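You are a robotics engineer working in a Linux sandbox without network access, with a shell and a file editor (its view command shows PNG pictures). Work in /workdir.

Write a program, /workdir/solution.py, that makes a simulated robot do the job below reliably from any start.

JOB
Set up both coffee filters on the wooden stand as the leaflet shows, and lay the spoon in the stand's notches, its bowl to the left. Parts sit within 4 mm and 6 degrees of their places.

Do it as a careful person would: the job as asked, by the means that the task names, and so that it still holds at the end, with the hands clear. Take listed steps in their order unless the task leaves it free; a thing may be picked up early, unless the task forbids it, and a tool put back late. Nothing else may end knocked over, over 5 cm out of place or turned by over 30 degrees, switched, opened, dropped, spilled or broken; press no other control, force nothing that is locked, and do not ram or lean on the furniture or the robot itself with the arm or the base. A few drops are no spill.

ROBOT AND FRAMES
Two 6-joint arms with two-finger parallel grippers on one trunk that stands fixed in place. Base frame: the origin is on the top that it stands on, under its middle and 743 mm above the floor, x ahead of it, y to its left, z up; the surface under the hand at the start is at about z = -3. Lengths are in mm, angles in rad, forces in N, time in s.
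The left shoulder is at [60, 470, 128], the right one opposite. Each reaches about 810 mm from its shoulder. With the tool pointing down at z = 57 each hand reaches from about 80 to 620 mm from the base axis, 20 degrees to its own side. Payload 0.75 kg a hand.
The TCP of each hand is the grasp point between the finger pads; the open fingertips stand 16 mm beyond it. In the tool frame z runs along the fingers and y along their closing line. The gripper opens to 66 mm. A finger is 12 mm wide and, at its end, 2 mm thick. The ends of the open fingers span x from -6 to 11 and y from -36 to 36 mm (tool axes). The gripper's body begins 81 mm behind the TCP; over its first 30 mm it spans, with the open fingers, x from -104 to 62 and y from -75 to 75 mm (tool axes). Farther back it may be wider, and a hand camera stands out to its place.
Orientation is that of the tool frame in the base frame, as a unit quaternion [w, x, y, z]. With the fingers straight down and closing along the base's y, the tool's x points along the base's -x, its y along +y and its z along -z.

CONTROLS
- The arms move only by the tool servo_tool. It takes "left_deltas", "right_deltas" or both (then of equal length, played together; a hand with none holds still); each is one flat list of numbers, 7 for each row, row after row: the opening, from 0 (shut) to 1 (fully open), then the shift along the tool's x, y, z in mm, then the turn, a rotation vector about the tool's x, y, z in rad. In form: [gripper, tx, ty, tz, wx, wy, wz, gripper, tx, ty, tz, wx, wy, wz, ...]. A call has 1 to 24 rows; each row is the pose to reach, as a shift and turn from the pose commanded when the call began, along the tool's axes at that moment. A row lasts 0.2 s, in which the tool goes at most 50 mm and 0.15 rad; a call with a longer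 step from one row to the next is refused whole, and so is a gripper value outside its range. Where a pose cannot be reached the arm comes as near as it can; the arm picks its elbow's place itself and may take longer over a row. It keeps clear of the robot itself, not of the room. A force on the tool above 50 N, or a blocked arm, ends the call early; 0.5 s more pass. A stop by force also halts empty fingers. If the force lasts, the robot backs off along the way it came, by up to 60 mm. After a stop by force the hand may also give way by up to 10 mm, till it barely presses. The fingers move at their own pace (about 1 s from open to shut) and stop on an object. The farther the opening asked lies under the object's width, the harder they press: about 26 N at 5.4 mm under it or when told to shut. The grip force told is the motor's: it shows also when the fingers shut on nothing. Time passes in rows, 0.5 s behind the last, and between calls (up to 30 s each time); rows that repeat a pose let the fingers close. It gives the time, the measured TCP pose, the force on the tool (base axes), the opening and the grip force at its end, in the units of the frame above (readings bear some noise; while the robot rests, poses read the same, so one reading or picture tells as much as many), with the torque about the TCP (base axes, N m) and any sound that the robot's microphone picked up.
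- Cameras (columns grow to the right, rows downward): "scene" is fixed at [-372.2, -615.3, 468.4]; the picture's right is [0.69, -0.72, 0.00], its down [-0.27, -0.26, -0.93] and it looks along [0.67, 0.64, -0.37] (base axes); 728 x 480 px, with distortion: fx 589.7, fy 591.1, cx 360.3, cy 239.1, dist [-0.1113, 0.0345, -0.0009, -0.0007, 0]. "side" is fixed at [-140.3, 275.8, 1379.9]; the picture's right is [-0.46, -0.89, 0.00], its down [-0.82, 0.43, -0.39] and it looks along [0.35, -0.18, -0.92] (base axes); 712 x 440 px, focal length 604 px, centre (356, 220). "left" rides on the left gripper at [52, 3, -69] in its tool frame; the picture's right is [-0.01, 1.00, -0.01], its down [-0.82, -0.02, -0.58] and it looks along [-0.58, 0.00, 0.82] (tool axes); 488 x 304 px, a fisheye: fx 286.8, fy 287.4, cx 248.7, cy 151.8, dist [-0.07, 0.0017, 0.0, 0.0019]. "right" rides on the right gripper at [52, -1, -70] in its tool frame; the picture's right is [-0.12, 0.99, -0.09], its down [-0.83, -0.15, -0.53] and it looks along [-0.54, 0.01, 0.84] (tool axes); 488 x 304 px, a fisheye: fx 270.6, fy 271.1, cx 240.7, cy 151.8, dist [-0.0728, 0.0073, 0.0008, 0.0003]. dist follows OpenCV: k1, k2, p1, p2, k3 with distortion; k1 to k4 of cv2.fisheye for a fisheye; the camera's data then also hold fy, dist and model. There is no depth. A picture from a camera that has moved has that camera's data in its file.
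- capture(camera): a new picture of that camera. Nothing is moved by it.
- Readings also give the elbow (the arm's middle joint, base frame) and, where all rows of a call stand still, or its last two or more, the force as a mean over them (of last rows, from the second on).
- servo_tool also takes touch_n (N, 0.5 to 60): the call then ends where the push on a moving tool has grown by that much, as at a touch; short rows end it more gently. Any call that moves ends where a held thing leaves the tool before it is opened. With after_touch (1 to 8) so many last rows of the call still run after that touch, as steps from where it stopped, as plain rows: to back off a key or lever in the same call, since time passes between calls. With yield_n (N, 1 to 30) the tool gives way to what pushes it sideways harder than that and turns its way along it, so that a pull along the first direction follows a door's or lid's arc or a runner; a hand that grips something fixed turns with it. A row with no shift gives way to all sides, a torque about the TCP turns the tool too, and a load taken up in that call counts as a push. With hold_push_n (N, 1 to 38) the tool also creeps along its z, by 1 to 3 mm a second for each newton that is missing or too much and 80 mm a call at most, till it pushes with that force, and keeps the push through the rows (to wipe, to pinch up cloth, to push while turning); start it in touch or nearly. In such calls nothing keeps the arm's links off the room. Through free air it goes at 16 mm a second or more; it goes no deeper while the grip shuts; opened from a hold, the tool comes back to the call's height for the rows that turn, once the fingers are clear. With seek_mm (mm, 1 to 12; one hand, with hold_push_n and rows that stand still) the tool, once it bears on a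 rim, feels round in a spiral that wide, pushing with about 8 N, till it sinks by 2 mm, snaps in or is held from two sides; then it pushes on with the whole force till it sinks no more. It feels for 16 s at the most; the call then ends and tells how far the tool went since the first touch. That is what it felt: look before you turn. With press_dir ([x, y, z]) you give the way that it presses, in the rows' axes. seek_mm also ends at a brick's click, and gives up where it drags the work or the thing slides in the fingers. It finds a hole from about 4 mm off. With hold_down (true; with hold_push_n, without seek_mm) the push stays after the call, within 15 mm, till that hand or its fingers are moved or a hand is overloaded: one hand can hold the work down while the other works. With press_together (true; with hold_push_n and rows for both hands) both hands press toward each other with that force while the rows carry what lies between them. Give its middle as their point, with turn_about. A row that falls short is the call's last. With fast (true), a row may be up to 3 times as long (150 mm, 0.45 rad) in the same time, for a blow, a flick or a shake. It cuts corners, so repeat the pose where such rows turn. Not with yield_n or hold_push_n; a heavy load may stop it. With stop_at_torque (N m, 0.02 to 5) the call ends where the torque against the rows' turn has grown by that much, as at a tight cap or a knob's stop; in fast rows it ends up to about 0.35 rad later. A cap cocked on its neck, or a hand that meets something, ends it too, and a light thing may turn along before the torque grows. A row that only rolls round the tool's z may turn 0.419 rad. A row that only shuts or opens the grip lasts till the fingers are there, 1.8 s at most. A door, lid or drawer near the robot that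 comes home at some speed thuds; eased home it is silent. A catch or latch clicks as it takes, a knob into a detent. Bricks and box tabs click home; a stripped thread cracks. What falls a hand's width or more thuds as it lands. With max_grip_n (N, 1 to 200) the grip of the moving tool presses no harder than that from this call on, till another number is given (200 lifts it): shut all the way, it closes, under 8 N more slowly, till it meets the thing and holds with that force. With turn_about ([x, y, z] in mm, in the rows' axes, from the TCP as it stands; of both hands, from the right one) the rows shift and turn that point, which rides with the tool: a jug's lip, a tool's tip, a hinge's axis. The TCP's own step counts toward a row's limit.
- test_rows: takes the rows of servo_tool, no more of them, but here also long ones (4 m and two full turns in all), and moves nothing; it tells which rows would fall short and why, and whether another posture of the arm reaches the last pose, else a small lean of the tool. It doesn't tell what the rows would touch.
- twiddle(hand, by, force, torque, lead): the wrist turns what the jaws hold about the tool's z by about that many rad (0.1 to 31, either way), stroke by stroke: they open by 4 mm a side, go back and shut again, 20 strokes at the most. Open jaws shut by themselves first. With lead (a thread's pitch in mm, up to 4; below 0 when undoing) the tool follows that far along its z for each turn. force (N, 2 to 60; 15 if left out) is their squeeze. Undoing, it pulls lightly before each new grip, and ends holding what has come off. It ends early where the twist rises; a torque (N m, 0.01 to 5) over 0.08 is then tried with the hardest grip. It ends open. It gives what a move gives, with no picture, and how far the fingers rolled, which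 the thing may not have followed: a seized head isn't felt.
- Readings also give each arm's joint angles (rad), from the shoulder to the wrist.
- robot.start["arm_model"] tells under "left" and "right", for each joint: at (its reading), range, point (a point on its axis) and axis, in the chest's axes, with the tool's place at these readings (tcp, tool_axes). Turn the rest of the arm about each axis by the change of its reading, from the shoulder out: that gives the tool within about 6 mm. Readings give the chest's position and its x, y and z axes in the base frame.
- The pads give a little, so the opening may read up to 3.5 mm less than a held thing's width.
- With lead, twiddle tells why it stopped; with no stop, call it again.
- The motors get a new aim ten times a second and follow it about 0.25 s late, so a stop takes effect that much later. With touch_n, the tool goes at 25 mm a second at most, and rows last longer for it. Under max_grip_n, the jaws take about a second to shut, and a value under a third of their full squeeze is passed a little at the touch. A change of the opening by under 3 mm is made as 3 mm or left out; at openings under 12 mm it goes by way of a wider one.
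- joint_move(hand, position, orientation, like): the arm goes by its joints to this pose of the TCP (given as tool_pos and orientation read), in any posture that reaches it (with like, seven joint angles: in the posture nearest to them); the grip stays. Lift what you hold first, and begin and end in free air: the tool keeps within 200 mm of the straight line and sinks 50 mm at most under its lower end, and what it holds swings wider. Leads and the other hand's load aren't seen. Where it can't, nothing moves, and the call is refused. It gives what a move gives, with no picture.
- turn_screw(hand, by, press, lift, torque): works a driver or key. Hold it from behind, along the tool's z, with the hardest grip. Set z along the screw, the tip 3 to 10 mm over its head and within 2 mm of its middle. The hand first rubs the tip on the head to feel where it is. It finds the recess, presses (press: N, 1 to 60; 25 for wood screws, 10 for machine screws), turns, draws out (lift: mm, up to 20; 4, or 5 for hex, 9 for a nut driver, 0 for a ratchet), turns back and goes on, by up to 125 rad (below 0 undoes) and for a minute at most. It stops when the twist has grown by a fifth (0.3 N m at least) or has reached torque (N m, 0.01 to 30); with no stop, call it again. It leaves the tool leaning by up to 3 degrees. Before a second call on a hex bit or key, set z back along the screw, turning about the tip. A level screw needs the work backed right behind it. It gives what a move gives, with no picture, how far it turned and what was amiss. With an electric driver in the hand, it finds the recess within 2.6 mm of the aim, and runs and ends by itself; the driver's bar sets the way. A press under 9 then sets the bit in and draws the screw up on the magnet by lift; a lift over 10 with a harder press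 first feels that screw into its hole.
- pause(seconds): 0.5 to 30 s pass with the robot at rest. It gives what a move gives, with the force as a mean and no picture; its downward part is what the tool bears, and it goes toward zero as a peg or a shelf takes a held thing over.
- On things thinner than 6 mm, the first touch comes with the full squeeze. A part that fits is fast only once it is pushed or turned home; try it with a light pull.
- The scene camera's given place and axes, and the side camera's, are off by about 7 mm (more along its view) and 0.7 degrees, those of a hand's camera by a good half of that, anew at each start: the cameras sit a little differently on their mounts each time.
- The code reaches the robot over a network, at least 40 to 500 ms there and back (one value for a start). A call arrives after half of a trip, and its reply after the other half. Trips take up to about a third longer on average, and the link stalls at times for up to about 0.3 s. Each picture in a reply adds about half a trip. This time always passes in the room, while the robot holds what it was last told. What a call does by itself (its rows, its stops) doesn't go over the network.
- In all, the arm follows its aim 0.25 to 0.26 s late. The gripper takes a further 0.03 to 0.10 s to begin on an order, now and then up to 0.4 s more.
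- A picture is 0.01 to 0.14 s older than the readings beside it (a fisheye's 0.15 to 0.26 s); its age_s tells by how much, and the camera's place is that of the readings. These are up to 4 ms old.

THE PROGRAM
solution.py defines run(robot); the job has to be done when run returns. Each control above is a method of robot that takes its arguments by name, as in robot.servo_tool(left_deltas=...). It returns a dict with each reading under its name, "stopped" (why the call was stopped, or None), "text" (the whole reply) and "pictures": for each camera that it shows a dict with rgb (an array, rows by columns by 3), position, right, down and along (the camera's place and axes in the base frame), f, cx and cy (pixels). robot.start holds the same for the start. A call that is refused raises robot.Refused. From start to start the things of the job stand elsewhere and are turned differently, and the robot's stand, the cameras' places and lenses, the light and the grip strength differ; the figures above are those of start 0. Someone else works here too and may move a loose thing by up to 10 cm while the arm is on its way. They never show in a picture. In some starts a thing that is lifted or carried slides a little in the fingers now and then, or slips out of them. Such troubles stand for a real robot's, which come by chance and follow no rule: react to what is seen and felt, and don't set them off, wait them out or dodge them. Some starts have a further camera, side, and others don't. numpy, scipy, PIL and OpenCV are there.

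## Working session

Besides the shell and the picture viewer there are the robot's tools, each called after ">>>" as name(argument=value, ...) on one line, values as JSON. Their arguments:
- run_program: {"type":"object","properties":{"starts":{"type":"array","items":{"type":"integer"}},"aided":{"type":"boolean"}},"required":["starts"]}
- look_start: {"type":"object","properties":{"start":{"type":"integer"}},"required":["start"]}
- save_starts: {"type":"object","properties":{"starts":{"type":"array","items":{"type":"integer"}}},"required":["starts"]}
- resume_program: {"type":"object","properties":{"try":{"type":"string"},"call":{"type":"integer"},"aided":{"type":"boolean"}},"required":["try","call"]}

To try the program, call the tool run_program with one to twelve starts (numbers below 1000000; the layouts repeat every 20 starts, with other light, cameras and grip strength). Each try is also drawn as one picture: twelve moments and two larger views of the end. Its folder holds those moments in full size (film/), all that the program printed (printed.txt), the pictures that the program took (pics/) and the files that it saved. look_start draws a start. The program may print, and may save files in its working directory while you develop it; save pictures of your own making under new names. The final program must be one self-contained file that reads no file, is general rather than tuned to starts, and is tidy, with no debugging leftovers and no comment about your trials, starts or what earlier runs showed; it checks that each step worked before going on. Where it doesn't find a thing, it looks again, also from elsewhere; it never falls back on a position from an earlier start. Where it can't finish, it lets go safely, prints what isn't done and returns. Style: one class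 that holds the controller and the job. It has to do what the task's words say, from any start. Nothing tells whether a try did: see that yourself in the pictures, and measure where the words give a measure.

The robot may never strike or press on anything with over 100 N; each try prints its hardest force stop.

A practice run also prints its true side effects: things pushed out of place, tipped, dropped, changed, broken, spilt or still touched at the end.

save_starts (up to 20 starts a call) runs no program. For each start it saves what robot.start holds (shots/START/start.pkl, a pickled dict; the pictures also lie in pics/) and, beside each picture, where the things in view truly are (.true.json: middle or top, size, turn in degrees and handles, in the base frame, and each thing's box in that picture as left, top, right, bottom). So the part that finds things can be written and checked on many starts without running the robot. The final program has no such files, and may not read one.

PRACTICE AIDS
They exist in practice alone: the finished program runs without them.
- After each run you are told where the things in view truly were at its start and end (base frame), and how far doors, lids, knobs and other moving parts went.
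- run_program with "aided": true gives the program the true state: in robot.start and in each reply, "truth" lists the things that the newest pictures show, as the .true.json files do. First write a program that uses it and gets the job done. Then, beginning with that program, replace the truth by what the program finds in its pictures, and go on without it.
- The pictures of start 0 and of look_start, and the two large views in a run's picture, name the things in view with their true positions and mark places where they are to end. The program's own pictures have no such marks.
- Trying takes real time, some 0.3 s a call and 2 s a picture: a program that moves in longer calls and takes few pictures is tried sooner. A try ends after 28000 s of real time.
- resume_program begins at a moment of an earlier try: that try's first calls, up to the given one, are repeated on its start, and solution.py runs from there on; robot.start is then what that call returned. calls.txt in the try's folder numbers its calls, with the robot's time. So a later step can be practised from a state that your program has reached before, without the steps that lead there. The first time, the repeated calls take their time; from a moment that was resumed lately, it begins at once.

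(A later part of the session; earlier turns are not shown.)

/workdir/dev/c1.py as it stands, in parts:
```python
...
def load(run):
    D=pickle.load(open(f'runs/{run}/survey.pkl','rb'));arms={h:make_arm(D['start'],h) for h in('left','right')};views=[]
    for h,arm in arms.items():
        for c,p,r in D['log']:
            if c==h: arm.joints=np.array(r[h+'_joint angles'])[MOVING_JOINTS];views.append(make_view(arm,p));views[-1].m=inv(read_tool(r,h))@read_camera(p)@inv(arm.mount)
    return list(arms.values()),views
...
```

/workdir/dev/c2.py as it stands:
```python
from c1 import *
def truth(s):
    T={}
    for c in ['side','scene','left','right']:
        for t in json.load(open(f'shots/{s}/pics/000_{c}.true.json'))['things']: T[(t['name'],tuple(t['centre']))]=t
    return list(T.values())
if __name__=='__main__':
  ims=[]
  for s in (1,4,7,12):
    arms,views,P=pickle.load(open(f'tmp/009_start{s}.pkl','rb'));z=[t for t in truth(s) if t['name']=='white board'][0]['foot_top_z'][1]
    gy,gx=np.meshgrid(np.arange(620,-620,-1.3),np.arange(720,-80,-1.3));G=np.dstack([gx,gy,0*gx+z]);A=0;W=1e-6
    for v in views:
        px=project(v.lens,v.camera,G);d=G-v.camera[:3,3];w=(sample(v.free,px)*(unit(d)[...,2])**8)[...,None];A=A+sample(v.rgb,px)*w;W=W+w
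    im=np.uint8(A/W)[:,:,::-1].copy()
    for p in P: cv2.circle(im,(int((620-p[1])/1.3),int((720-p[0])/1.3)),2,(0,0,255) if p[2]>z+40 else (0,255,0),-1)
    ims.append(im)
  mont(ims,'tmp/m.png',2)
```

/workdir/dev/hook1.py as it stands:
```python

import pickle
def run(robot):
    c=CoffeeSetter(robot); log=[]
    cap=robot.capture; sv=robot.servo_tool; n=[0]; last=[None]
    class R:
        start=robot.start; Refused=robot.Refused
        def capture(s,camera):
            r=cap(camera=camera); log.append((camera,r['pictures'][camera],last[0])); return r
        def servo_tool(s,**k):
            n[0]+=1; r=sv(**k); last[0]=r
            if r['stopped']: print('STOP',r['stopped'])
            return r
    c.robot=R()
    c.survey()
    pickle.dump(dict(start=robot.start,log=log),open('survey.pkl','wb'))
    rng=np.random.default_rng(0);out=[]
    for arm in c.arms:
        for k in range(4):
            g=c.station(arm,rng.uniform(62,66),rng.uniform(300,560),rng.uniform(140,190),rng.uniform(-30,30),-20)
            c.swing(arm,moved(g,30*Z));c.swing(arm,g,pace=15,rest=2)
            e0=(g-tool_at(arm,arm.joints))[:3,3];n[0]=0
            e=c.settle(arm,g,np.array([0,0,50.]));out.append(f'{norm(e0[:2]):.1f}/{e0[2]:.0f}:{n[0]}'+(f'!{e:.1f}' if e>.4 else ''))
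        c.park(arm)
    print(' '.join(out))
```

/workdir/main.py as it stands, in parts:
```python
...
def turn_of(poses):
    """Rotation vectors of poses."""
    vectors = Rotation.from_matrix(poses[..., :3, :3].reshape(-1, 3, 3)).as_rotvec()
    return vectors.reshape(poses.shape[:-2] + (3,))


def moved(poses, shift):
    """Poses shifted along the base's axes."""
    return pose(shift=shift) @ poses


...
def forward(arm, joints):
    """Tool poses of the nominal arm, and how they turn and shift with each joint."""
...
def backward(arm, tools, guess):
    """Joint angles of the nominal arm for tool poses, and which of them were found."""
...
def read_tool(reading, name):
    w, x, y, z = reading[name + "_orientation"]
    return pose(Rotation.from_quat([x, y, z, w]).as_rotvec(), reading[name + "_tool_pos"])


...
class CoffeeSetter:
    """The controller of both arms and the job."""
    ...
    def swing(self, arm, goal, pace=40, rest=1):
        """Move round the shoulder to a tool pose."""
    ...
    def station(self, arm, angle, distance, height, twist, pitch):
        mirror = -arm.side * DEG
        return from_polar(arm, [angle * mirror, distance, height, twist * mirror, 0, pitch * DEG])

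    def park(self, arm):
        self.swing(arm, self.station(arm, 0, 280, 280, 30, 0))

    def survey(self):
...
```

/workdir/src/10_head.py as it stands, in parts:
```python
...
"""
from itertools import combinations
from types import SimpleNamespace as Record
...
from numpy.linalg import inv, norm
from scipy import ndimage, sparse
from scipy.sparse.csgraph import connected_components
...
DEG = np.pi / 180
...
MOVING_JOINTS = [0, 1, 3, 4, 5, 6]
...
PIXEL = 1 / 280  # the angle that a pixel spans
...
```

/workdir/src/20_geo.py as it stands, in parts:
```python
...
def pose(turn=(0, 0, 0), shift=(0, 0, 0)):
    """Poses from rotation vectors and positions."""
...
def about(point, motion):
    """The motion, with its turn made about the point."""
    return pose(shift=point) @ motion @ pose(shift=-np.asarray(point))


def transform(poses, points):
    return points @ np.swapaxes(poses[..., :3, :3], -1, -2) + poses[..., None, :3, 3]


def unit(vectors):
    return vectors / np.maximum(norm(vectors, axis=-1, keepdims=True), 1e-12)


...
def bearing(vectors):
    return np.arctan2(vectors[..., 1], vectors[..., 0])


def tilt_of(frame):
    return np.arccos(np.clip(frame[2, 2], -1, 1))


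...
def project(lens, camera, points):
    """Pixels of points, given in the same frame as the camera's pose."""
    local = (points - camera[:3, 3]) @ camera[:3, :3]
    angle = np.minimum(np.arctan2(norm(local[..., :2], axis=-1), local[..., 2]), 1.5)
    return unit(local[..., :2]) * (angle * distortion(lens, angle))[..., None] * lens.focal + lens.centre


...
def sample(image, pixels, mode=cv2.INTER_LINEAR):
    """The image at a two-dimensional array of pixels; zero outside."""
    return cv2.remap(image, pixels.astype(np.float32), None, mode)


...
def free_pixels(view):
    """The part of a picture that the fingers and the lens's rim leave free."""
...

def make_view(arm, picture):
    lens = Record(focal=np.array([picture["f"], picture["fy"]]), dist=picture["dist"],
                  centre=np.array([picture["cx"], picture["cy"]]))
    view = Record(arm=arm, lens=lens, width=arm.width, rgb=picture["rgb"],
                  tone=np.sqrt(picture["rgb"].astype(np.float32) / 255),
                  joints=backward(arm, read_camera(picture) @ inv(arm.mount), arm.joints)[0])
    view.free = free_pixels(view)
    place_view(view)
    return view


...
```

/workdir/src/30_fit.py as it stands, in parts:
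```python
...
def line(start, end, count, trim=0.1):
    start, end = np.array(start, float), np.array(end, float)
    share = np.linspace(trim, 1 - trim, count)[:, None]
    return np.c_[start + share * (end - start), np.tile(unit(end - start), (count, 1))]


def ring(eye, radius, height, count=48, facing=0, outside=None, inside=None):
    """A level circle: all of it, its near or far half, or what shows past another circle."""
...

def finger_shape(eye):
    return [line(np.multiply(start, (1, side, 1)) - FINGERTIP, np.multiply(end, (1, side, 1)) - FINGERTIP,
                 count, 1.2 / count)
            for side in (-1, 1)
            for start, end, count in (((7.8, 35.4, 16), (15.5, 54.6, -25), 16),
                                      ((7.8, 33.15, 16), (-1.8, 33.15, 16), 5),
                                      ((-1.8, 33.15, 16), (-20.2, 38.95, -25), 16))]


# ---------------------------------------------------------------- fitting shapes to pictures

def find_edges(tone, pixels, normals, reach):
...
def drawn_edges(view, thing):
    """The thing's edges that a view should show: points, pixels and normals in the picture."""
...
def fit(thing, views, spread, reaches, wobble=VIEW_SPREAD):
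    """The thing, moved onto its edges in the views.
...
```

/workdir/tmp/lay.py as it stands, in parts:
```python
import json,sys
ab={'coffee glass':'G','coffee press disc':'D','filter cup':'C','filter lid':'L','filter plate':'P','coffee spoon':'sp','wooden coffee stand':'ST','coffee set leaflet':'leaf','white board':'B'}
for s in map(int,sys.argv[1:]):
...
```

View /workdir/tmp/m.png

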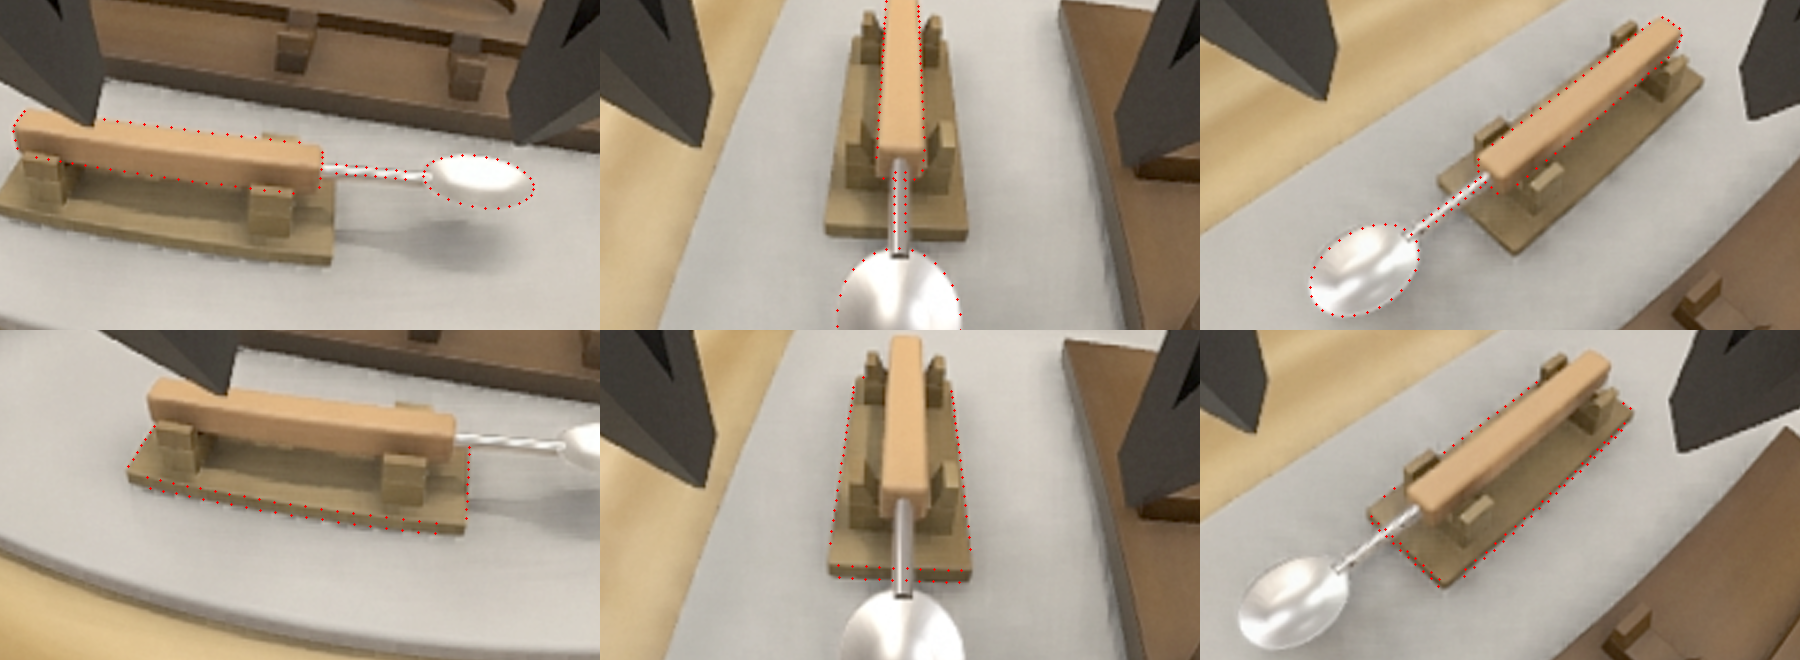

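```bash
cd /workdir && python3 - <<'EOF'
s=open('src/30_fit.py').read()
s=s.replace('''def finger_shape(eye):''','''def bar_outline(eye, middle, half, rounding, counts):
    """The outline of a box with rounded edges."""
    middle, half, edges = np.array(middle, float), np.array(half, float), []
    for axis, count in zip(np.eye(3), counts):
        for side in (-1, 1) if abs(unit(eye - middle) @ axis) < 0.9 else ():
            corner = middle
            for _ in range(2):
                outward = side * unit(np.cross(axis, eye - corner))
                corner = middle + np.sign(outward) * (half - rounding) + rounding * outward
            edges.append(line(corner - axis * half, corner + axis * half, count, 0.06 + 0.6 / count))
    return edges


def spoon_shape(eye):
    bowl = ring(eye, 1, 6, 28) * (14.9, 10.2, 1, 14.9, 10.2, 1)
    return [*bar_outline(eye, (0, 0, 5), (39.9, 5, 5), 2, (24, 5)),
            *bar_outline(eye, (-52, 0, 6), (11, 1.6, 1.6), 1.6, (6,)),
            np.c_[bowl[:, :3] - 80 * X, unit(bowl[:, 3:])]]


def finger_shape(eye):''')
s=s.replace('''# ---------------------------------------------------------------- fitting shapes to pictures
''','''def tube(inner, outer, low, high):
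    return 0, 0, 0, 0, inner or -outer, outer, low, high


def block(x, y, half_length, half_width, low, high):
    rounding = min(4, half_length, half_width)
    return x, y, half_length - rounding, half_width - rounding, -rounding, rounding, low, high


def kind(name, shape, solids, **traits):
    return Record(name=name, shape=shape, solids=np.array(solids, float), **traits)


STAND = kind("stand", stand_shape, [block(0, 0, 111, 66, 0, 10), block(0, 21.5, 111, 44, 0, 16),
                                    block(-4, -47, 5.5, 12.5, 0, 23.5), block(54, -47, 5.5, 12.5, 0, 23.5)],
             round=False, middle=10)
GLASS = kind("glass", glass_shape, [tube(0, 26, 0, 25), tube(23.5, 27.5, 25, 50), tube(25.5, 29, 50, 72)],
             round=True, middle=45)
PLATE = kind("plate", plate_shape, [tube(0, 25, 0, 9), tube(0, 41, 6, 8.5), tube(28.3, 30, 8, 19)],
             round=True, middle=12)
CUP = kind("cup", cup_shape, [tube(0, 26.5, 0, 19), tube(24.8, 27, 0, 56)], round=True, middle=45)
DISC = kind("press disc", disc_shape, [tube(0, 22.5, 0, 2), tube(0, 3, 0, 19), tube(0, 6, 19, 32)],
            round=True, middle=5)
LID = kind("lid", lid_shape, [tube(0, 23, 0, 12), tube(0, 29.5, 6, 10), tube(0, 8, 12, 25)],
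           round=True, middle=10)
SPOON = kind("spoon", spoon_shape, [block(0, 0, 40, 5, 0, 10), block(-52, 0, 14, 2, 4, 8), block(-80, 0, 15, 10, 3, 8)],
             round=False, middle=5)
STACK = [GLASS, PLATE, CUP, DISC, LID]


def clearance(thing, points):
    """How far the points are from the thing; below zero inside it."""
    local = transform(inv(thing.frame), points)[..., None, :] / thing.scale
    solids = thing.kind.solids
    radius = norm(np.maximum(np.abs(local[..., :2] - solids[:, :2]) - solids[:, 2:4], 0), axis=-1)
    aside = np.maximum(solids[:, 4] - radius, radius - solids[:, 5])
    above = np.maximum(solids[:, 6] - local[..., 2], local[..., 2] - solids[:, 7])
    gaps = np.hypot(np.maximum(aside, 0), np.maximum(above, 0)) + np.minimum(np.maximum(aside, above), 0)
    return gaps.min(-1) * thing.scale


def middle_of(thing):
    return thing.frame[:3, 3] + thing.frame[:3, 2] * thing.kind.middle * thing.scale


def changed(record, **changes):
    return Record(**{**vars(record), **changes})


# ---------------------------------------------------------------- fitting shapes to pictures
''')
open('src/30_fit.py','w').write(s)
s=open('src/20_geo.py').read()
s=s.replace('''def make_view(''','''def edge_field(tone):
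    """Each pixel's edge direction as a doubled angle, of length 1 on clear edges and 0 on none."""
    smooth = cv2.GaussianBlur(tone, (0, 0), 0.6)
    across, down = (cv2.Scharr(smooth, -1, *order, scale=1 / 32) for order in ((1, 0), (0, 1)))
    strength = (across ** 2 + down ** 2).sum(2) + 0.015 ** 2
    return np.dstack([(down ** 2 - across ** 2).sum(2), -2 * (across * down).sum(2)]) / strength[..., None]


def doubled(directions):
    x, y = directions[..., 0], directions[..., 1]
    return np.stack([x * x - y * y, 2 * x * y], -1)


def make_view(''')
s=s.replace("    view.free = free_pixels(view)\n","    view.free = free_pixels(view)\n    view.field = edge_field(view.tone) * view.free[..., None]\n")
open('src/20_geo.py','w').write(s)
s=open('src/10_head.py').read()
s=s.replace("from scipy import ndimage, sparse","from scipy import fft, ndimage, sparse")
s+="# The part of the table that is searched: its corner, the size of a cell and the cells each way.\nMAP_CORNER, MAP_CELL, MAP_SIZE = np.array([-130.0, -640]), 2.0, (400, 640)\n"
open('src/10_head.py','w').write(s)
EOF
cat > src/35_find.py <<'EOF'


def agreement(thing, views, blur=0.0, motions=np.eye(4)[None]):
    """How well the thing's edges, under each motion, run along edges of the views (1 at best)."""
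    total, count = np.zeros(len(motions)), 0
    for view in views:
        points, _, normals = drawn_edges(view, thing)
        if len(points) < 12:
            continue
        every = 2 if blur else 1
        sigma = blur / PIXEL / norm(points.mean(0) - view.camera[:3, 3])
        field = cv2.GaussianBlur(view.field, (0, 0), sigma) if blur else view.field
        pixels = project(view.lens, view.camera, transform(motions, points[::every]))
        total += (sample(field, pixels) * -doubled(normals[::every])).sum((1, 2))
        count += pixels.shape[1]
    return total / max(count, 40)


def search(thing, views, spread, tries=500):
    """The best of many poses round the thing's, drawn ever closer to the better ones."""
    random, blur = np.random.default_rng(0), max(spread[3:6].max() / 3, 0.7)
    changes, best = np.zeros((1, 7)), thing
    for share in (1, 0.5, 0.3, 0.15):
        changes = np.r_[changes, random.choice(changes, tries) + share * spread * random.normal(size=(tries, 7))]
        rigid = about(middle_of(thing), pose(changes[:, :3], changes[:, 3:6])) @ thing.frame
        scales = thing.scale * (1 + changes[:, 6])
        grown = rigid.copy()
        grown[:, :3, :3] *= (scales / best.scale)[:, None, None]
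        order = np.argsort(-agreement(best, views, blur * share ** 0.5, grown @ inv(best.frame)))
        best, changes = changed(thing, frame=rigid[order[0]], scale=scales[order[0]]), changes[order[:12]]
    return best


def views_of(thing, views, count=7):
    """The views that show most of the thing, and from nearest."""
    worth = np.array([len(drawn_edges(view, thing)[0]) / norm(middle_of(thing) - view.camera[:3, 3]) ** 2
                      for view in views])
    return [views[n] for n in np.argsort(-worth)[:count] if worth[n] > 0]


# ---------------------------------------------------------------- finding things on the table

def level_field(views, height):
    """The edges on which the views agree at this height, as seen from above."""
    cells = [8 * np.arange(count // 8) + 3.5 for count in MAP_SIZE]
    flat = np.stack(np.meshgrid(*cells), -1) * MAP_CELL + MAP_CORNER
    points = np.dstack([flat, np.full(flat.shape[:2], height)])
    total, weights = 0, 0.3
    for view in views:
        sight = view.camera[:3, 3] - points
        pixels = cv2.resize(project(view.lens, view.camera, points).astype(np.float32), MAP_SIZE)
        weight = unit(sight)[..., 2] ** 2 * np.minimum(1, 350 / norm(sight, axis=2))
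        weight = cv2.resize(weight.astype(np.float32), MAP_SIZE) * sample(view.free, pixels)
        total, weights = total + edge_field(sample(view.tone, pixels)) * weight[..., None], weights + weight
    field = cv2.GaussianBlur(total / weights[..., None], (0, 0), 1)
    return fft.fft2(field[..., 0] + 1j * field[..., 1])


def likely_places(sort, levels, floors, scales, count):
    """Where the edges, seen from above, look most like a thing of this sort."""
    eyes = 300 * np.array([(0.5, 0.1, 1), (-0.1, 0.5, 1), (-0.5, -0.1, 1), (0.1, -0.5, 1)])
    edges = np.vstack([part for eye in eyes for part in sort.shape(eye)])
    versions = list(product([0] if sort.round else np.arange(0, 360, 6) * DEG, floors, scales))
    best, chosen = np.full(MAP_SIZE[::-1], -1.0), np.zeros(MAP_SIZE[::-1], int)
    for n, (yaw, floor, scale) in enumerate(versions):
        points = transform(pose(yaw * Z, floor * Z), scale * edges[:, :3])
        ways = doubled(transform(pose(yaw * Z), edges[:, 3:])) @ (1, 1j)
        cells, heights, spectrum = np.round(points / MAP_CELL).astype(int), 6 * np.round(points[:, 2] / 6), 0
        for height in np.unique(heights[np.abs(ways) > 0.5]):
            pattern, here = np.zeros(best.shape, np.complex64), heights == height
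            np.add.at(pattern, (cells[here, 1], cells[here, 0]), ways[here])
            spectrum = spectrum + levels(height) * fft.fft2(pattern).conj()
        score = fft.ifft2(spectrum).real / len(edges)
        chosen[score > best], best = n, np.maximum(best, score)
    peaks = np.argwhere(best == ndimage.maximum_filter(best, 15))
    places = []
    for row, column in sorted(peaks, key=lambda peak: -best[tuple(peak)])[:count]:
        yaw, floor, scale = versions[chosen[row, column]]
        frame = pose(yaw * Z, np.r_[MAP_CORNER + MAP_CELL * np.array([column, row]), floor])
        places.append(Record(kind=sort, frame=frame, scale=scale))
        places[-1].first = best[row, column]  #DEV
    return places
EOF
sed -i 's/from itertools import combinations/from functools import cache\nfrom itertools import combinations, product/' src/10_head.py
./mk dev/hook1.py; python3 dev/c1.py 009_start{0,1,3,4,7,8,10,12} >/dev/null
cat > dev/c3.py <<'EOF'
from c2 import *
NAME={'stand':'wooden coffee stand','glass':'coffee glass','plate':'filter plate','cup':'filter cup','press disc':'coffee press disc','lid':'filter lid','spoon':'coffee spoon'}
CEN={'stand':(0,0,12),'glass':(0,0,36),'plate':(0,0,9.5),'cup':(0,0,28),'press disc':(0,0,16),'lid':(0,0,12.5),'spoon':(-27.5,0,5)}
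def centre(t): return transform(t.frame,np.array([CEN[t.kind.name]])*t.scale)[0]
def near(t,T,any=False):
    c=centre(t);b=min([u for u in T if any or u['name']==NAME[t.kind.name]],key=lambda u:norm(u['centre']-c));return b,c-b['centre']
def sp(tilt,yaw,xy,z,s=1e-6): return np.array([tilt*DEG,tilt*DEG,yaw*DEG,xy,xy,z,s])+1e-6
if __name__=='__main__':
  for s in map(int,sys.argv[1:]):
    arms,views,P=pickle.load(open(f'tmp/009_start{s}.pkl','rb'));T=truth(s);t0=time.time()
    levels=cache(lambda h:level_field(views,h));C=[]
    for t in likely_places(STAND,levels,[4],[.95,1,1.05],2):
      for f in (0,np.pi):
        u=changed(t,frame=t.frame@pose(f*Z));vs=views_of(u,views,10);u=search(u,vs,sp(0,2,3,4,.02),250);u=fit(u,vs,sp(.5,2,4,4,.03),(3,2,2,1.5,1.2));u.score=agreement(u,vs)[0];C.append(u)
    st=max(C,key=lambda u:u.score);b,e=near(st,T)
    print(s,'stand',[(round(u.first,2).item(),round(u.score,2).item()) for u in C],e,f"{bearing(st.frame[:3,0])/DEG-b['yaw']:.1f} {st.scale*220-b['size'][0]:.1f} t{tilt_of(st.frame)/DEG:.2f} {time.time()-t0:.0f}s")
    z=st.frame[2,3]
    for k in STACK+[SPOON]:
        o=[]
        for t in likely_places(k,levels,[z-9,z] if k.round else [z+13],[st.scale],8 if k.round else 3):
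            vs=views_of(t,views);u=search(t,vs,sp(11,0,5,4) if k.round else sp(1,3,3,3));u=fit(u,vs,sp(5,0 if k.round else 2,3,3),(2.5,2,1.5,1.2));b,e=near(u,T);ok=norm(e)<12
            o.append(f"{t.first*100:.0f}/{agreement(u,vs)[0]*100:.0f}"+(f"*({norm(e):.0f} t{tilt_of(u.frame)/DEG:.0f}/{b['tilt']})" if ok else near(u,T,1)[0]['name'].split()[-1][0]))
        print('   ',k.name[:5],' '.join(o))
    print('   ',f'{time.time()-t0:.0f}s')
EOF
python3 dev/c3.py 0 3 7 12
```

```text
0 stand [(0.51, 0.77), (0.51, 0.38), (0.36, 0.43), (0.36, 0.3)] [-6.91  2.43 -1.25] -0.2 -0.2 t0.53 8s
    glass 41/53c 39/48c 30/48*(6 t0/0) 27/51*(9 t13/14) 27/41p 22/47p 19/22r 19/33d
    plate 68/81*(7 t3/4) 67/78*(8 t1/0) 45/50l 44/57l 41/45c 34/34c 29/35s 28/32g
    cup 60/72*(6 t0/0) 58/72*(9 t1/0) 30/44g 27/48l 26/48p 25/35g 25/49p 19/30g
    press 57/84*(9 t1/0) 34/39p 31/45g 29/37p 29/77*(7 t22/22) 28/56l 26/56g 25/30r
    lid 65/94*(7 t0/0) 54/89*(8 t1/0) 47/58p 46/61p 30/36c 28/45g 28/36g 28/37s
    spoon 53/76*(7 t5/0) 42/55s 41/53s
    24s
3 stand [(0.57, 0.82), (0.57, 0.36), (0.4, 0.51), (0.4, 0.32)] [ 1.41 -0.01 -0.57] 0.9 -0.5 t0.28 8s
    glass 31/51c 31/43c 30/44*(2 t0/0) 25/33d 25/55*(5 t13/13) 21/30l 21/24d 20/26l
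    plate 64/76*(4 t1/0) 45/63*(2 t16/16) 43/52l 42/57l 35/39c 30/40s 28/35c 27/36s
    cup 57/73*(3 t0/0) 55/71*(1 t0/0) 27/41l 23/41p 23/44l 22/38g 19/30p 19/50p
    press 61/84*(4 t0/0) 36/82*(4 t18/19) 31/49l 29/53l 27/38p 27/44g 25/30d 25/34c
    lid 58/86*(4 t13/12) 49/90*(1 t20/19) 43/58p 30/38p 30/35b 27/26c 26/38g 25/41s
    spoon 47/76*(1 t3/0) 39/54p 39/52s
    23s
7 stand [(0.61, 0.8), (0.61, 0.36), (0.43, 0.5), (0.43, 0.26)] [ 5.27 -4.63  0.84] -1.2 -0.7 t0.21 7s
    glass 35/54*(6 t0/0) 34/53*(9 t0/0) 31/40c 28/52c 27/47p 20/24l 19/27b 18/29l
    plate 60/83*(4 t18/18) 58/75*(11 t1/0) 55/58l 46/50l 34/44c 34/36g 30/38s 28/30b
    cup 57/77*(10 t0/0) 45/73*(3 t19/18) 30/58p 26/38g 24/36g 23/40g 20/42l 19/37p
    press 53/81*(7 t1/0) 35/79*(6 t16/16) 34/40p 29/56l 28/31b 26/32c 26/30b 26/30b
    lid 60/89*(9 t1/0) 59/85*(4 t1/0) 45/57p 38/52p 32/33c 30/38g 29/31b 27/37g
    spoon 54/75*(6 t2/0) 41/42c 39/47c
    20s
12 stand [(0.51, 0.76), (0.51, 0.32), (0.35, 0.4), (0.35, 0.14)] [-2.89 -1.56 -0.9 ] -0.5 -1.9 t0.93 7s
    glass 44/58*(4 t0/0) 41/58*(1 t0/0) 34/51c 28/39p 24/30d 20/27l 19/49c 19/27p
    plate 63/73*(3 t2/4) 54/51l 50/53l 49/59*(3 t4/4) 40/33c 36/39g 28/31g 26/32b
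    cup 57/75*(3 t1/0) 54/75*(4 t1/0) 38/42g 35/43g 30/46p 25/44l 25/50s 25/36p
    press 51/81*(2 t0/0) 35/86*(3 t19/20) 33/64l 32/50g 31/29p 30/52g 25/30g 24/28b
    lid 57/87*(4 t1/0) 55/85*(3 t1/0) 45/55p 36/41g 32/28c 31/42p 27/38d 25/32g
    spoon 49/72*(3 t1/0) 43/40s 43/49b
    20s
```

```bash
cd /workdir
cat > dev/hook2.py <<'EOF'

import pickle
def run(robot):
    c=CoffeeSetter(robot);arm=c.arms[1];c.park(c.arms[0]);log=[]
    g=c.station(arm,62,500,150,0,-20);c.swing(arm,moved(g,40*Z));c.swing(arm,g,pace=15,rest=3)
    cmd=np.zeros(6);q0=arm.joints.copy();P=np.array([.125,1,.6,.3,.4,.3])*DEG
    def go(tag,steps):
        nonlocal cmd
        d=inv(forward(arm,q0+cmd)[0])@forward(arm,q0+cmd+steps)[0]
        r=robot.servo_tool(right_deltas=np.c_[np.ones(len(d)),d[:,:3,3],turn_of(d)].ravel().tolist());cmd=cmd+steps[-1]
        log.append((tag,cmd/DEG,(backward(arm,read_tool(r,'right'),q0)[0]-q0)/DEG,(np.array(r['right_joint angles'])[MOVING_JOINTS]-q0)/DEG,r['clock']))
    def dith(tag,shift,a0,a1,n):
        go(tag,np.r_[shift+P*(np.linspace(a0,a1,n)*(-1.)**np.arange(n))[:,None],[shift]])
    dith('d0',0*P,3,1,22)
    m=np.array([1,1,0,0,1,0])
    for s in [1]*10+[-1]*16: go('stair',np.tile(s*.25*P*m,(2,1)))
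    dith('d0',0*P,3,1,22)
    for a in(1,1.3,1.6,2,2.5,3,4):
        for s in(1,-1): go(f'p{a*s}',np.array([a*s*P*m,0*P]))
    rng=np.random.default_rng(0)
    for a0,a1,n in((3,1,22),(2.2,1,12),(4,2,22)):
        for k in range(6): dith(f'd{a0}',rng.normal(size=6)*.2*DEG,a0,a1,n)
    pickle.dump(log,open('fr.pkl','wb'))
EOF
./mk dev/hook2.py; cat dev/plot.py | head -30
```

```text
import numpy as np,cv2
def plot(series,W=600,H=300,title=''):
    im=np.full((H,W,3),255,np.uint8);lo=min(np.min(s) for s in series);hi=max(np.max(s) for s in series)
    for s,c in zip(series,[(0,0,255),(255,0,0),(0,150,0),(0,0,0)]):
        p=np.c_[np.linspace(5,W-5,len(s)),H-10-(np.array(s)-lo)/(hi-lo+1e-9)*(H-30)].astype(np.int32);cv2.polylines(im,[p],False,c)
        for a in p: cv2.circle(im,tuple(map(int,a)),1,c,-1)
    cv2.putText(im,f'{title} {lo:.2f}..{hi:.2f}',(5,14),0,.5,(0,0,0));return im
```

>>> run_program(starts=[2,3])

```text
start 2: the program crashed; ended at 14 s after 5 calls; force stops 0; side effects: none; picture: runs/010_start2/film.png
truly, at the start (base frame, mm): wooden coffee stand middle [404.0, 35.0, 19.0], turned -99.0 degrees; coffee glass middle [371.0, 246.0, 45.0], turned -41.0 degrees; filter plate middle [495.0, 383.0, 8.0], turned -68.0 degrees; filter cup middle [230.0, 274.0, 33.0], turned 26.0 degrees; coffee press disc middle [177.0, 368.0, 14.0], turned 125.0 degrees; filter lid middle [387.0, 381.0, 15.0], turned -106.0 degrees; coffee glass middle [180.0, -71.0, 35.0], turned 121.0 degrees; filter plate middle [393.0, -342.0, 7.0], turned 141.0 degrees; filter cup middle [295.0, -122.0, 36.0], turned -121.0 degrees; coffee press disc middle [214.0, -340.0, 14.0], turned 163.0 degrees; filter lid middle [166.0, -191.0, 10.0], turned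 9.0 degrees; coffee spoon middle [280.0, 54.0, 25.0], turned 86.0 degrees; spoon rest middle [282.0, 83.0, 16.0], turned 86.0 degrees; white board middle [360.0, 41.0, 1.0], turned -94.0 degrees; coffee set leaflet middle [608.0, 10.0, 129.0], turned -94.0 degrees
truly, at the end (base frame, mm): wooden coffee stand middle [404.0, 35.0, 19.0], turned -99.0 degrees; coffee glass middle [371.0, 246.0, 45.0], turned -41.0 degrees; filter plate middle [495.0, 383.0, 8.0], turned -68.0 degrees; filter cup middle [230.0, 274.0, 33.0], turned 26.0 degrees; coffee press disc middle [177.0, 368.0, 14.0], turned 125.0 degrees; filter lid middle [387.0, 381.0, 15.0], turned -106.0 degrees; coffee glass middle [180.0, -71.0, 35.0], turned 121.0 degrees; filter plate middle [393.0, -342.0, 7.0], turned 141.0 degrees; filter cup middle [295.0, -122.0, 36.0], turned -121.0 degrees; coffee press disc middle [214.0, -340.0, 14.0], turned 163.0 degrees; filter lid middle [166.0, -191.0, 10.0], turned 9.0 degrees; coffee spoon middle [280.0, 54.0, 25.0], turned 86.0 degrees; white board middle [360.0, 41.0, 1.0], turned -94.0 degrees; spoon rest middle [282.0, 83.0, 16.0], turned 86.0 degrees; coffee set leaflet middle [608.0, 10.0, 129.0], turned -94.0 degrees
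Traceback (most recent call last):
  File "solution.py", line 797, in run
    dith('d0',0*P,3,1,22)
    ~~~~^^^^^^^^^^^^^^^^^
  File "solution.py", line 796, in dith
    go(tag,np.r_[shift+P*(np.linspace(a0,a1,n)*(-1.)**np.arange(n))[:,None],[shift]])
    ~~^^^^^^^^^^^^^^^^^^^^^^^^^^^^^^^^^^^^^^^^^^^^^^^^^^^^^^^^^^^^^^^^^^^^^^^^^^^^^^^
  File "solution.py", line 793, in go
    r=robot.servo_tool(right_deltas=np.c_[np.ones(len(d)),d[:,:3,3],turn_of(d)].ravel().tolist());cmd=cmd+steps[-1]
Refused: row 2 steps farther than a row can; nothing moved

start 3: the program crashed; ended at 7 s after 3 calls; force stops 0; side effects: none; picture: runs/010_start3/film.png
truly, at the start (base frame, mm): wooden coffee stand middle [380.0, -6.0, 13.0], turned -87.0 degrees; coffee glass middle [441.0, 177.0, 38.0], turned 32.0 degrees; filter plate middle [477.0, 298.0, 7.0], turned 113.0 degrees; filter cup middle [367.0, 169.0, 29.0], turned 25.0 degrees; coffee press disc middle [182.0, 331.0, 14.0], turned -86.0 degrees; filter lid middle [192.0, 102.0, 10.0], turned 8.0 degrees; coffee glass middle [206.0, -370.0, 33.0], turned 145.0 degrees; filter plate middle [428.0, -186.0, 10.0], turned 7.0 degrees; filter cup middle [264.0, -146.0, 29.0], turned 36.0 degrees; coffee press disc middle [329.0, -394.0, 7.0], turned -104.0 degrees; filter lid middle [198.0, -269.0, 8.0], turned 6.0 degrees; coffee spoon middle [257.0, -11.0, 19.0], turned 93.0 degrees; spoon rest middle [255.0, 18.0, 10.0], turned 93.0 degrees; white board middle [344.0, -6.0, -5.0], turned -87.0 degrees; coffee set leaflet middle [608.0, 17.0, 123.0], turned -85.0 degrees
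truly, at the end (base frame, mm): wooden coffee stand middle [380.0, -6.0, 13.0], turned -87.0 degrees; coffee glass middle [441.0, 177.0, 38.0], turned 32.0 degrees; filter plate middle [477.0, 298.0, 7.0], turned 113.0 degrees; filter cup middle [367.0, 169.0, 29.0], turned 25.0 degrees; coffee press disc middle [182.0, 331.0, 14.0], turned -86.0 degrees; filter lid middle [192.0, 102.0, 10.0], turned 8.0 degrees; coffee glass middle [206.0, -370.0, 33.0], turned 145.0 degrees; filter plate middle [428.0, -186.0, 10.0], turned 7.0 degrees; filter cup middle [264.0, -146.0, 29.0], turned 36.0 degrees; coffee press disc middle [329.0, -394.0, 7.0], turned -104.0 degrees; filter lid middle [198.0, -269.0, 8.0], turned 6.0 degrees; coffee spoon middle [257.0, -11.0, 19.0], turned 93.0 degrees; white board middle [344.0, -6.0, -5.0], turned -87.0 degrees; spoon rest middle [255.0, 18.0, 10.0], turned 93.0 degrees; coffee set leaflet middle [608.0, 17.0, 123.0], turned -85.0 degrees
Traceback (most recent call last):
  File "solution.py", line 797, in run
    dith('d0',0*P,3,1,22)
    ~~~~^^^^^^^^^^^^^^^^^
  File "solution.py", line 796, in dith
    go(tag,np.r_[shift+P*(np.linspace(a0,a1,n)*(-1.)**np.arange(n))[:,None],[shift]])
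    ~~^^^^^^^^^^^^^^^^^^^^^^^^^^^^^^^^^^^^^^^^^^^^^^^^^^^^^^^^^^^^^^^^^^^^^^^^^^^^^^^
  File "solution.py", line 793, in go
    r=robot.servo_tool(right_deltas=np.c_[np.ones(len(d)),d[:,:3,3],turn_of(d)].ravel().tolist());cmd=cmd+steps[-1]
Refused: row 2 steps farther than a row can; nothing moved
```

```bash
cd /workdir && sed -i 's/P=np.array(\[.125,1,.6,.3,.4,.3\])/P=np.array([.125,.75,-.55,.3,.35,.3])/; s/((3,1,22),(2.2,1,12),(4,2,22))/((3,1,22),(2.2,1,12),(3.5,2,22))/' dev/hook2.py && ./mk dev/hook2.py
```

```text
(no output)
```

>>> run_program(starts=[2])

```text
start 2: the program ran to its end; ended at 145 s after 64 calls; force stops 0; side effects: none; picture: runs/011_start2/film.png
truly, at the start (base frame, mm): wooden coffee stand middle [404.0, 35.0, 19.0], turned -99.0 degrees; coffee glass middle [371.0, 246.0, 45.0], turned -41.0 degrees; filter plate middle [495.0, 383.0, 8.0], turned -68.0 degrees; filter cup middle [230.0, 274.0, 33.0], turned 26.0 degrees; coffee press disc middle [177.0, 368.0, 14.0], turned 125.0 degrees; filter lid middle [387.0, 381.0, 15.0], turned -106.0 degrees; coffee glass middle [180.0, -71.0, 35.0], turned 121.0 degrees; filter plate middle [393.0, -342.0, 7.0], turned 141.0 degrees; filter cup middle [295.0, -122.0, 36.0], turned -121.0 degrees; coffee press disc middle [214.0, -340.0, 14.0], turned 163.0 degrees; filter lid middle [166.0, -191.0, 10.0], turned 9.0 degrees; coffee spoon middle [280.0, 54.0, 25.0], turned 86.0 degrees; spoon rest middle [282.0, 83.0, 16.0], turned 86.0 degrees; white board middle [360.0, 41.0, 1.0], turned -94.0 degrees; coffee set leaflet middle [608.0, 10.0, 129.0], turned -94.0 degrees
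truly, at the end (base frame, mm): wooden coffee stand middle [404.0, 35.0, 19.0], turned -99.0 degrees; coffee glass middle [371.0, 246.0, 45.0], turned -41.0 degrees; filter plate middle [495.0, 383.0, 8.0], turned -68.0 degrees; filter cup middle [230.0, 274.0, 33.0], turned 26.0 degrees; coffee press disc middle [177.0, 368.0, 14.0], turned 125.0 degrees; filter lid middle [387.0, 381.0, 15.0], turned -106.0 degrees; coffee glass middle [180.0, -71.0, 35.0], turned 121.0 degrees; filter plate middle [393.0, -342.0, 7.0], turned 141.0 degrees; filter cup middle [295.0, -122.0, 36.0], turned -121.0 degrees; coffee press disc middle [214.0, -340.0, 14.0], turned 163.0 degrees; filter lid middle [166.0, -191.0, 10.0], turned 9.0 degrees; coffee spoon middle [280.0, 54.0, 25.0], turned 86.0 degrees; white board middle [360.0, 41.0, 1.0], turned -94.0 degrees; spoon rest middle [282.0, 83.0, 16.0], turned 86.0 degrees; coffee set leaflet middle [608.0, 10.0, 129.0], turned -94.0 degrees
```

```bash
cd /workdir && cat > tmp/fr.py <<'EOF'
import pickle,sys,numpy as np
np.set_printoptions(precision=2,suppress=True,linewidth=220)
L=pickle.load(open(f'runs/{sys.argv[1]}/fr.pkl','rb'))
S=[l for l in L if l[0]=='stair']
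for j in(0,1,4):
    print('j',j,'cmd',(np.array([l[1][j] for l in S])*100).round().astype(int));print('    got',(np.array([l[2][j] for l in S])*100).round().astype(int))
I=[i for i,l in enumerate(L) if l[0][0]=='p'];print([L[i][0] for i in I])
for j in(0,1,4): print(j,(np.array([L[i][2][j]-L[i][1][j] for i in [I[0]-1]+I])*100).round().astype(int))
for l in L:
    if l[0][0]=='d': print(l[0],((l[2]-l[1])*100).round().astype(int))
EOF
python3 tmp/fr.py 011_start2
```

```text
j 0 cmd [  3   6   9  12  16  19  22  25  28  31  28  25  22  19  16  13   9   6   3   0  -3  -6  -9 -12 -16 -19]
    got [ 6  6  5 13 34 33 34 32 34 42 38 42 43 43 42 41 17 11 11  1  2  2 -2 -4 -1 -4]
j 1 cmd [  19   38   56   75   94  113  131  150  169  188  169  150  131  112   94   75   56   37   19    0  -19  -38  -56  -75  -94 -113]
    got [ 63  63  69  70  65  79 124 119 145 162 162 162 161 161 157 158 161 161 162 159 120 109  64  61  31  22]
j 4 cmd [  9  18  26  35  44  52  61  70  79  88  79  70  61  52  44  35  26  17   9   0  -9 -18 -26 -35 -44 -52]
    got [ -69  -69  -30  -30  -56  -51  -11  -31    5   15   22   23   13   13   -8   -8  -62  -34  -41  -42  -46  -40  -77  -78  -81 -103]
['p1', 'p-1', 'p1.3', 'p-1.3', 'p1.6', 'p-1.6', 'p2', 'p-2', 'p2.5', 'p-2.5', 'p3', 'p-3', 'p4', 'p-4']
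0 [ -1  -2   7  15 -10 -12 -13  -7  -4 -18 -22  24   2  49   9]
1 [ 62  58  62  57  28  30  31  79  46 103   5 126 -15 118 -16]
4 [-48 -42 -49 -30 -66 -43 -58 -43 -83 -75 -83 -46 -82 -96 -96]
d0 [  6  67  67 -16 -77  44]
d0 [ -1  62  70 -29 -48  53]
d3 [ -1  48 108 -19 -52  44]
d3 [ -9  50  65 -14 -49  53]
d3 [  3  45 115 -30 -90  68]
d3 [ -1  60  92 -10 -58  51]
d3 [  0  73  82 -31 -46  56]
d3 [ 11  42 103 -36 -65  73]
d2.2 [ 20  74  64 -42 -38  98]
d2.2 [  7  44 101 -23 -49  57]
d2.2 [  1  68 113 -23 -96  64]
d2.2 [  7  62  79 -27 -40  80]
d2.2 [  6  47  89 -21 -47  60]
d2.2 [  5  39  36 -37 -38  59]
d3.5 [-17  54  85 -32 -74  55]
d3.5 [-22  60  73 -28 -67  24]
d3.5 [ -2  23 128 -43 -79  65]
d3.5 [ -5  25  77 -36 -27  54]
d3.5 [ -9  43  76 -24 -43  13]
d3.5 [ 14  63  75 -42 -41  65]
```

```bash
cd /workdir && python3 - <<'EOF'
s=open('dev/hook2.py').read()
s=s[:s.index("    dith('d0'")]+'''    D=np.array([2,3,-3,2,2,2])*DEG;ramp=lambda n,r:np.r_[np.linspace(0,1,n+1)[1:],np.ones(r)][:,None]
    for tag,n,r in(('a',4,2),('b',4,18)):
        for k in range(8): go(tag+'-',-D*ramp(n,r));go(tag+'+',D*ramp(n,r))
    for tag,st in(('zero',0*D),('tiny',D*1e-3),('small',D*.01)):
        go('x',-D*ramp(4,2));go(tag,D*ramp(4,4))
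        for k in range(9): go(tag,st*ramp(1,1))
    pickle.dump(log,open('fr.pkl','wb'))
'''
open('dev/hook3.py','w').write(s)
EOF
./mk dev/hook3.py
```

```text
(no output)
```

>>> run_program(starts=[2])

```text
start 2: the program ran to its end; ended at 161 s after 69 calls; force stops 0; side effects: none; picture: runs/012_start2/film.png
truly, at the start (base frame, mm): wooden coffee stand middle [404.0, 35.0, 19.0], turned -99.0 degrees; coffee glass middle [371.0, 246.0, 45.0], turned -41.0 degrees; filter plate middle [495.0, 383.0, 8.0], turned -68.0 degrees; filter cup middle [230.0, 274.0, 33.0], turned 26.0 degrees; coffee press disc middle [177.0, 368.0, 14.0], turned 125.0 degrees; filter lid middle [387.0, 381.0, 15.0], turned -106.0 degrees; coffee glass middle [180.0, -71.0, 35.0], turned 121.0 degrees; filter plate middle [393.0, -342.0, 7.0], turned 141.0 degrees; filter cup middle [295.0, -122.0, 36.0], turned -121.0 degrees; coffee press disc middle [214.0, -340.0, 14.0], turned 163.0 degrees; filter lid middle [166.0, -191.0, 10.0], turned 9.0 degrees; coffee spoon middle [280.0, 54.0, 25.0], turned 86.0 degrees; spoon rest middle [282.0, 83.0, 16.0], turned 86.0 degrees; white board middle [360.0, 41.0, 1.0], turned -94.0 degrees; coffee set leaflet middle [608.0, 10.0, 129.0], turned -94.0 degrees
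truly, at the end (base frame, mm): wooden coffee stand middle [404.0, 35.0, 19.0], turned -99.0 degrees; coffee glass middle [371.0, 246.0, 45.0], turned -41.0 degrees; filter plate middle [495.0, 383.0, 8.0], turned -68.0 degrees; filter cup middle [230.0, 274.0, 33.0], turned 26.0 degrees; coffee press disc middle [177.0, 368.0, 14.0], turned 125.0 degrees; filter lid middle [387.0, 381.0, 15.0], turned -106.0 degrees; coffee glass middle [180.0, -71.0, 35.0], turned 121.0 degrees; filter plate middle [393.0, -342.0, 7.0], turned 141.0 degrees; filter cup middle [295.0, -122.0, 36.0], turned -121.0 degrees; coffee press disc middle [214.0, -340.0, 14.0], turned 163.0 degrees; filter lid middle [166.0, -191.0, 10.0], turned 9.0 degrees; coffee spoon middle [280.0, 54.0, 25.0], turned 86.0 degrees; white board middle [360.0, 41.0, 1.0], turned -94.0 degrees; spoon rest middle [282.0, 83.0, 16.0], turned 86.0 degrees; coffee set leaflet middle [608.0, 10.0, 129.0], turned -94.0 degrees
```

```bash
cd /workdir && cat > tmp/fr2.py <<'EOF'
import pickle,sys,numpy as np
np.set_printoptions(precision=2,suppress=True,linewidth=220)
L=pickle.load(open(f'runs/{sys.argv[1]}/fr.pkl','rb'))
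for t in dict.fromkeys(l[0] for l in L):
    E=np.array([(l[2]-l[1])*100 for l in L if l[0]==t]);print(t,'mean',E.mean(0).round(),'sd',E.std(0).round())
    if len(t)>2: print(E.round().astype(int).T)
EOF
python3 tmp/fr2.py 012_start2
```

```text
a- mean [ 19. 127.  41. -16. -29. 101.] sd [10. 16. 31. 10. 39. 14.]
a+ mean [ -9. -25. 141. -45. -87.  40.] sd [ 7. 16. 19.  8. 21. 16.]
b- mean [  3. 124.  49.  -5. -39.  90.] sd [10.  8. 15. 16. 21. 17.]
b+ mean [-17. -26. 140. -36. -83.  36.] sd [ 6. 16. 18.  8. 11. 13.]
x mean [ -7. 137.  45.  -2. -58.  61.] sd [ 9. 18. 29. 10. 19. 14.]
zero mean [-11. -10. 126. -23. -78.  29.] sd [0. 0. 0. 0. 0. 0.]
[[-11 -11 -11 -11 -11 -11 -11 -11 -11 -11]
 [-10 -10 -10 -10 -10 -10 -10 -10 -10 -10]
 [126 126 126 126 126 126 126 126 126 126]
 [-23 -23 -23 -23 -23 -23 -23 -23 -23 -23]
 [-78 -78 -78 -78 -78 -78 -78 -78 -78 -78]
 [ 29  29  29  29  29  29  29  29  29  29]]
tiny mean [  -7.  -26.  163.  -45. -131.   36.] sd [0. 1. 1. 1. 0. 0.]
[[  -7   -7   -7   -7   -7   -7   -7   -8   -8   -8]
 [ -26  -26  -25  -25  -25  -26  -26  -26  -27  -27]
 [ 164  164  162  162  163  163  163  164  164  164]
 [ -44  -44  -45  -45  -45  -45  -45  -46  -46  -46]
 [-131 -131 -130 -131 -131 -131 -131 -131 -132 -132]
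 [  37   36   37   37   36   36   36   36   36   35]]
small mean [ -28.  -13.  163.  -36. -137.   24.] sd [ 5.  6.  9.  7. 23.  7.]
[[ -20  -22  -23  -25  -27  -29  -31  -33  -33  -32]
 [  -2   -5   -9  -12  -15  -18  -21  -16  -16  -19]
 [ 157  160  164  167  170  173  176  163  146  149]
 [ -26  -28  -30  -32  -34  -36  -38  -36  -47  -50]
 [-145 -147 -150 -152 -154 -156 -158 -124  -93  -95]
 [  31   29   29   27   25   23   21    7   26   27]]
```

```bash
cd /workdir && cat > tmp/fr3.py <<'EOF'
import pickle,sys,numpy as np
np.set_printoptions(precision=2,suppress=True,linewidth=220)
L=pickle.load(open(f'runs/011_start2/fr.pkl','rb'))
S=[l for l in L if l[0]=='stair']
for k in(2,3): print((np.array([l[k] for l in S]).T*100).round().astype(int))
L=pickle.load(open(f'runs/012_start2/fr.pkl','rb'))
for t in dict.fromkeys(l[0] for l in L):
    E=np.array([(l[3]-l[1])*100 for l in L if l[0]==t]);print(t,'mean',E.mean(0).round(),'sd',E.std(0).round())
print((np.array([l[3] for l in L if l[0]=='small']).T*100).round().astype(int))
D=pickle.load(open('runs/009_start0/survey.pkl','rb'));c,p,r=D['log'][3]
print({k:v for k,v in r.items() if k.startswith('left')});print({k:v for k,v in p.items() if k!='rgb'})
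EOF
python3 tmp/fr3.py
```

```text
[[   6    6    5   13   34   33   34   32   34   42   38   42   43   43   42   41   17   11   11    1    2    2   -2   -4   -1   -4]
 [  63   63   69   70   65   79  124  119  145  162  162  162  161  161  157  158  161  161  162  159  120  109   64   61   31   22]
 [  73   73   77   76   86   77   76   85   81   73   77   77   76   76   86   85   84   82   82   86   77   83   87   91   73   87]
 [  -9   -9  -21  -24  -50  -43  -46  -41  -49  -38  -28  -32  -39  -39  -34  -33  -32  -26  -13   -9  -14  -14  -20  -19  -32  -26]
 [ -69  -69  -30  -30  -56  -51  -11  -31    5   15   22   23   13   13   -8   -8  -62  -34  -41  -42  -46  -40  -77  -78  -81 -103]
 [  41   41   41   50  102   98   96   92  103  107   88  110  108  108  105  103   90   71   60   49   52   51   54   51   95   90]]
[[  8   8   8   8  26  37  37  37  37  37  37  37  37  37  37  37  20  20  20   8   8   8  -3  -3  -3  -3]
 [ 71  71  71  71  71  82 122 122 139 162 162 162 162 162 162 162 162 162 162 162 122 111  59  59  31  31]
 [ 70  70  81  81  81  81  81  81  81  81  81  81  81  81  81  81  81  81  81  81  81  81  81  81  81  81]
 [ -6  -6 -17 -23 -46 -46 -46 -46 -46 -46 -46 -34 -34 -34 -34 -34 -23 -34 -23 -17 -17 -17 -17 -17 -17 -17]
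 [-60 -60 -31 -31 -48 -48 -20 -20   3   3   9   9   3   3   3   3 -60 -31 -37 -31 -48 -48 -71 -71 -89 -89]
 [ 37  37  48  54  94  94  94  94  94 106 106 106 106 106 106 106  65  65  65  54  54  54  48  48  77  77]]
a- mean [ 17. 129.  41. -14. -30. 101.] sd [ 9. 18. 31. 10. 37. 18.]
a+ mean [ -8. -23. 136. -49. -85.  48.] sd [10. 19. 19. 10. 18. 19.]
b- mean [  2. 126.  51.  -7. -42.  92.] sd [ 8.  7. 17. 15. 21. 13.]
b+ mean [-18. -25. 139. -39. -81.  41.] sd [ 6. 14. 17. 10. 12. 11.]
x mean [ -6. 139.  42. -10. -57.  66.] sd [ 9. 20. 29. 11. 19. 14.]
zero mean [-16. -10. 131. -16. -81.  23.] sd [0. 0. 0. 0. 0. 0.]
tiny mean [  -6.  -28.  167.  -46. -122.   34.] sd [1. 1. 1. 1. 1. 1.]
small mean [ -28.  -14.  156.  -33. -134.   16.] sd [ 4.  9.  6.  6. 12.  4.]
[[ -22  -22  -16  -16  -16  -16  -16  -16  -16  -16]
 [   2    2    2    2    2    2    2    2    2    2]
 [ 142  142  142  142  142  142  142  142  131  131]
 [ -22  -22  -22  -22  -22  -22  -22  -22  -22  -22]
 [-133 -133 -133 -133 -133 -133 -133 -115  -92  -92]
 [  23   23   23   23   23   23   23   35   35   35]]
{'left_tool_pos': [168.4, 285.5, 282.8], 'left_orientation': [-0.097, 0.259, 0.961, 0.024], 'left_ft_force': [3.0, -6.2, 2.5], 'left_mean force': [3.42, -6.42, 2.59], 'left_moment': [-0.4, -0.13, 0.02], 'left_gripper_width': 66.0, 'left_grip_force': 0.0, 'left_joint angles': [0.956, -0.351, 0.0, 1.759, 0.094, 1.911, 0.454], 'left_elbow': [33.0, 508.0, 430.1], "left joints allow a turn about the tool's z of": [3.491, -2.443]}
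{'position': array([138.2, 305.2, 361.1]), 'right': array([0.51, 0.86, 0.  ]), 'down': array([ 0.79, -0.47,  0.4 ]), 'along': array([ 0.34, -0.2 , -0.92]), 'f': 286.8, 'cx': 248.7, 'cy': 151.8, 'fy': 287.4, 'dist': array([-0.07,  0.  ,  0.  ,  0.  ]), 'model': 'fisheye', 'age_s': 0.208}
```

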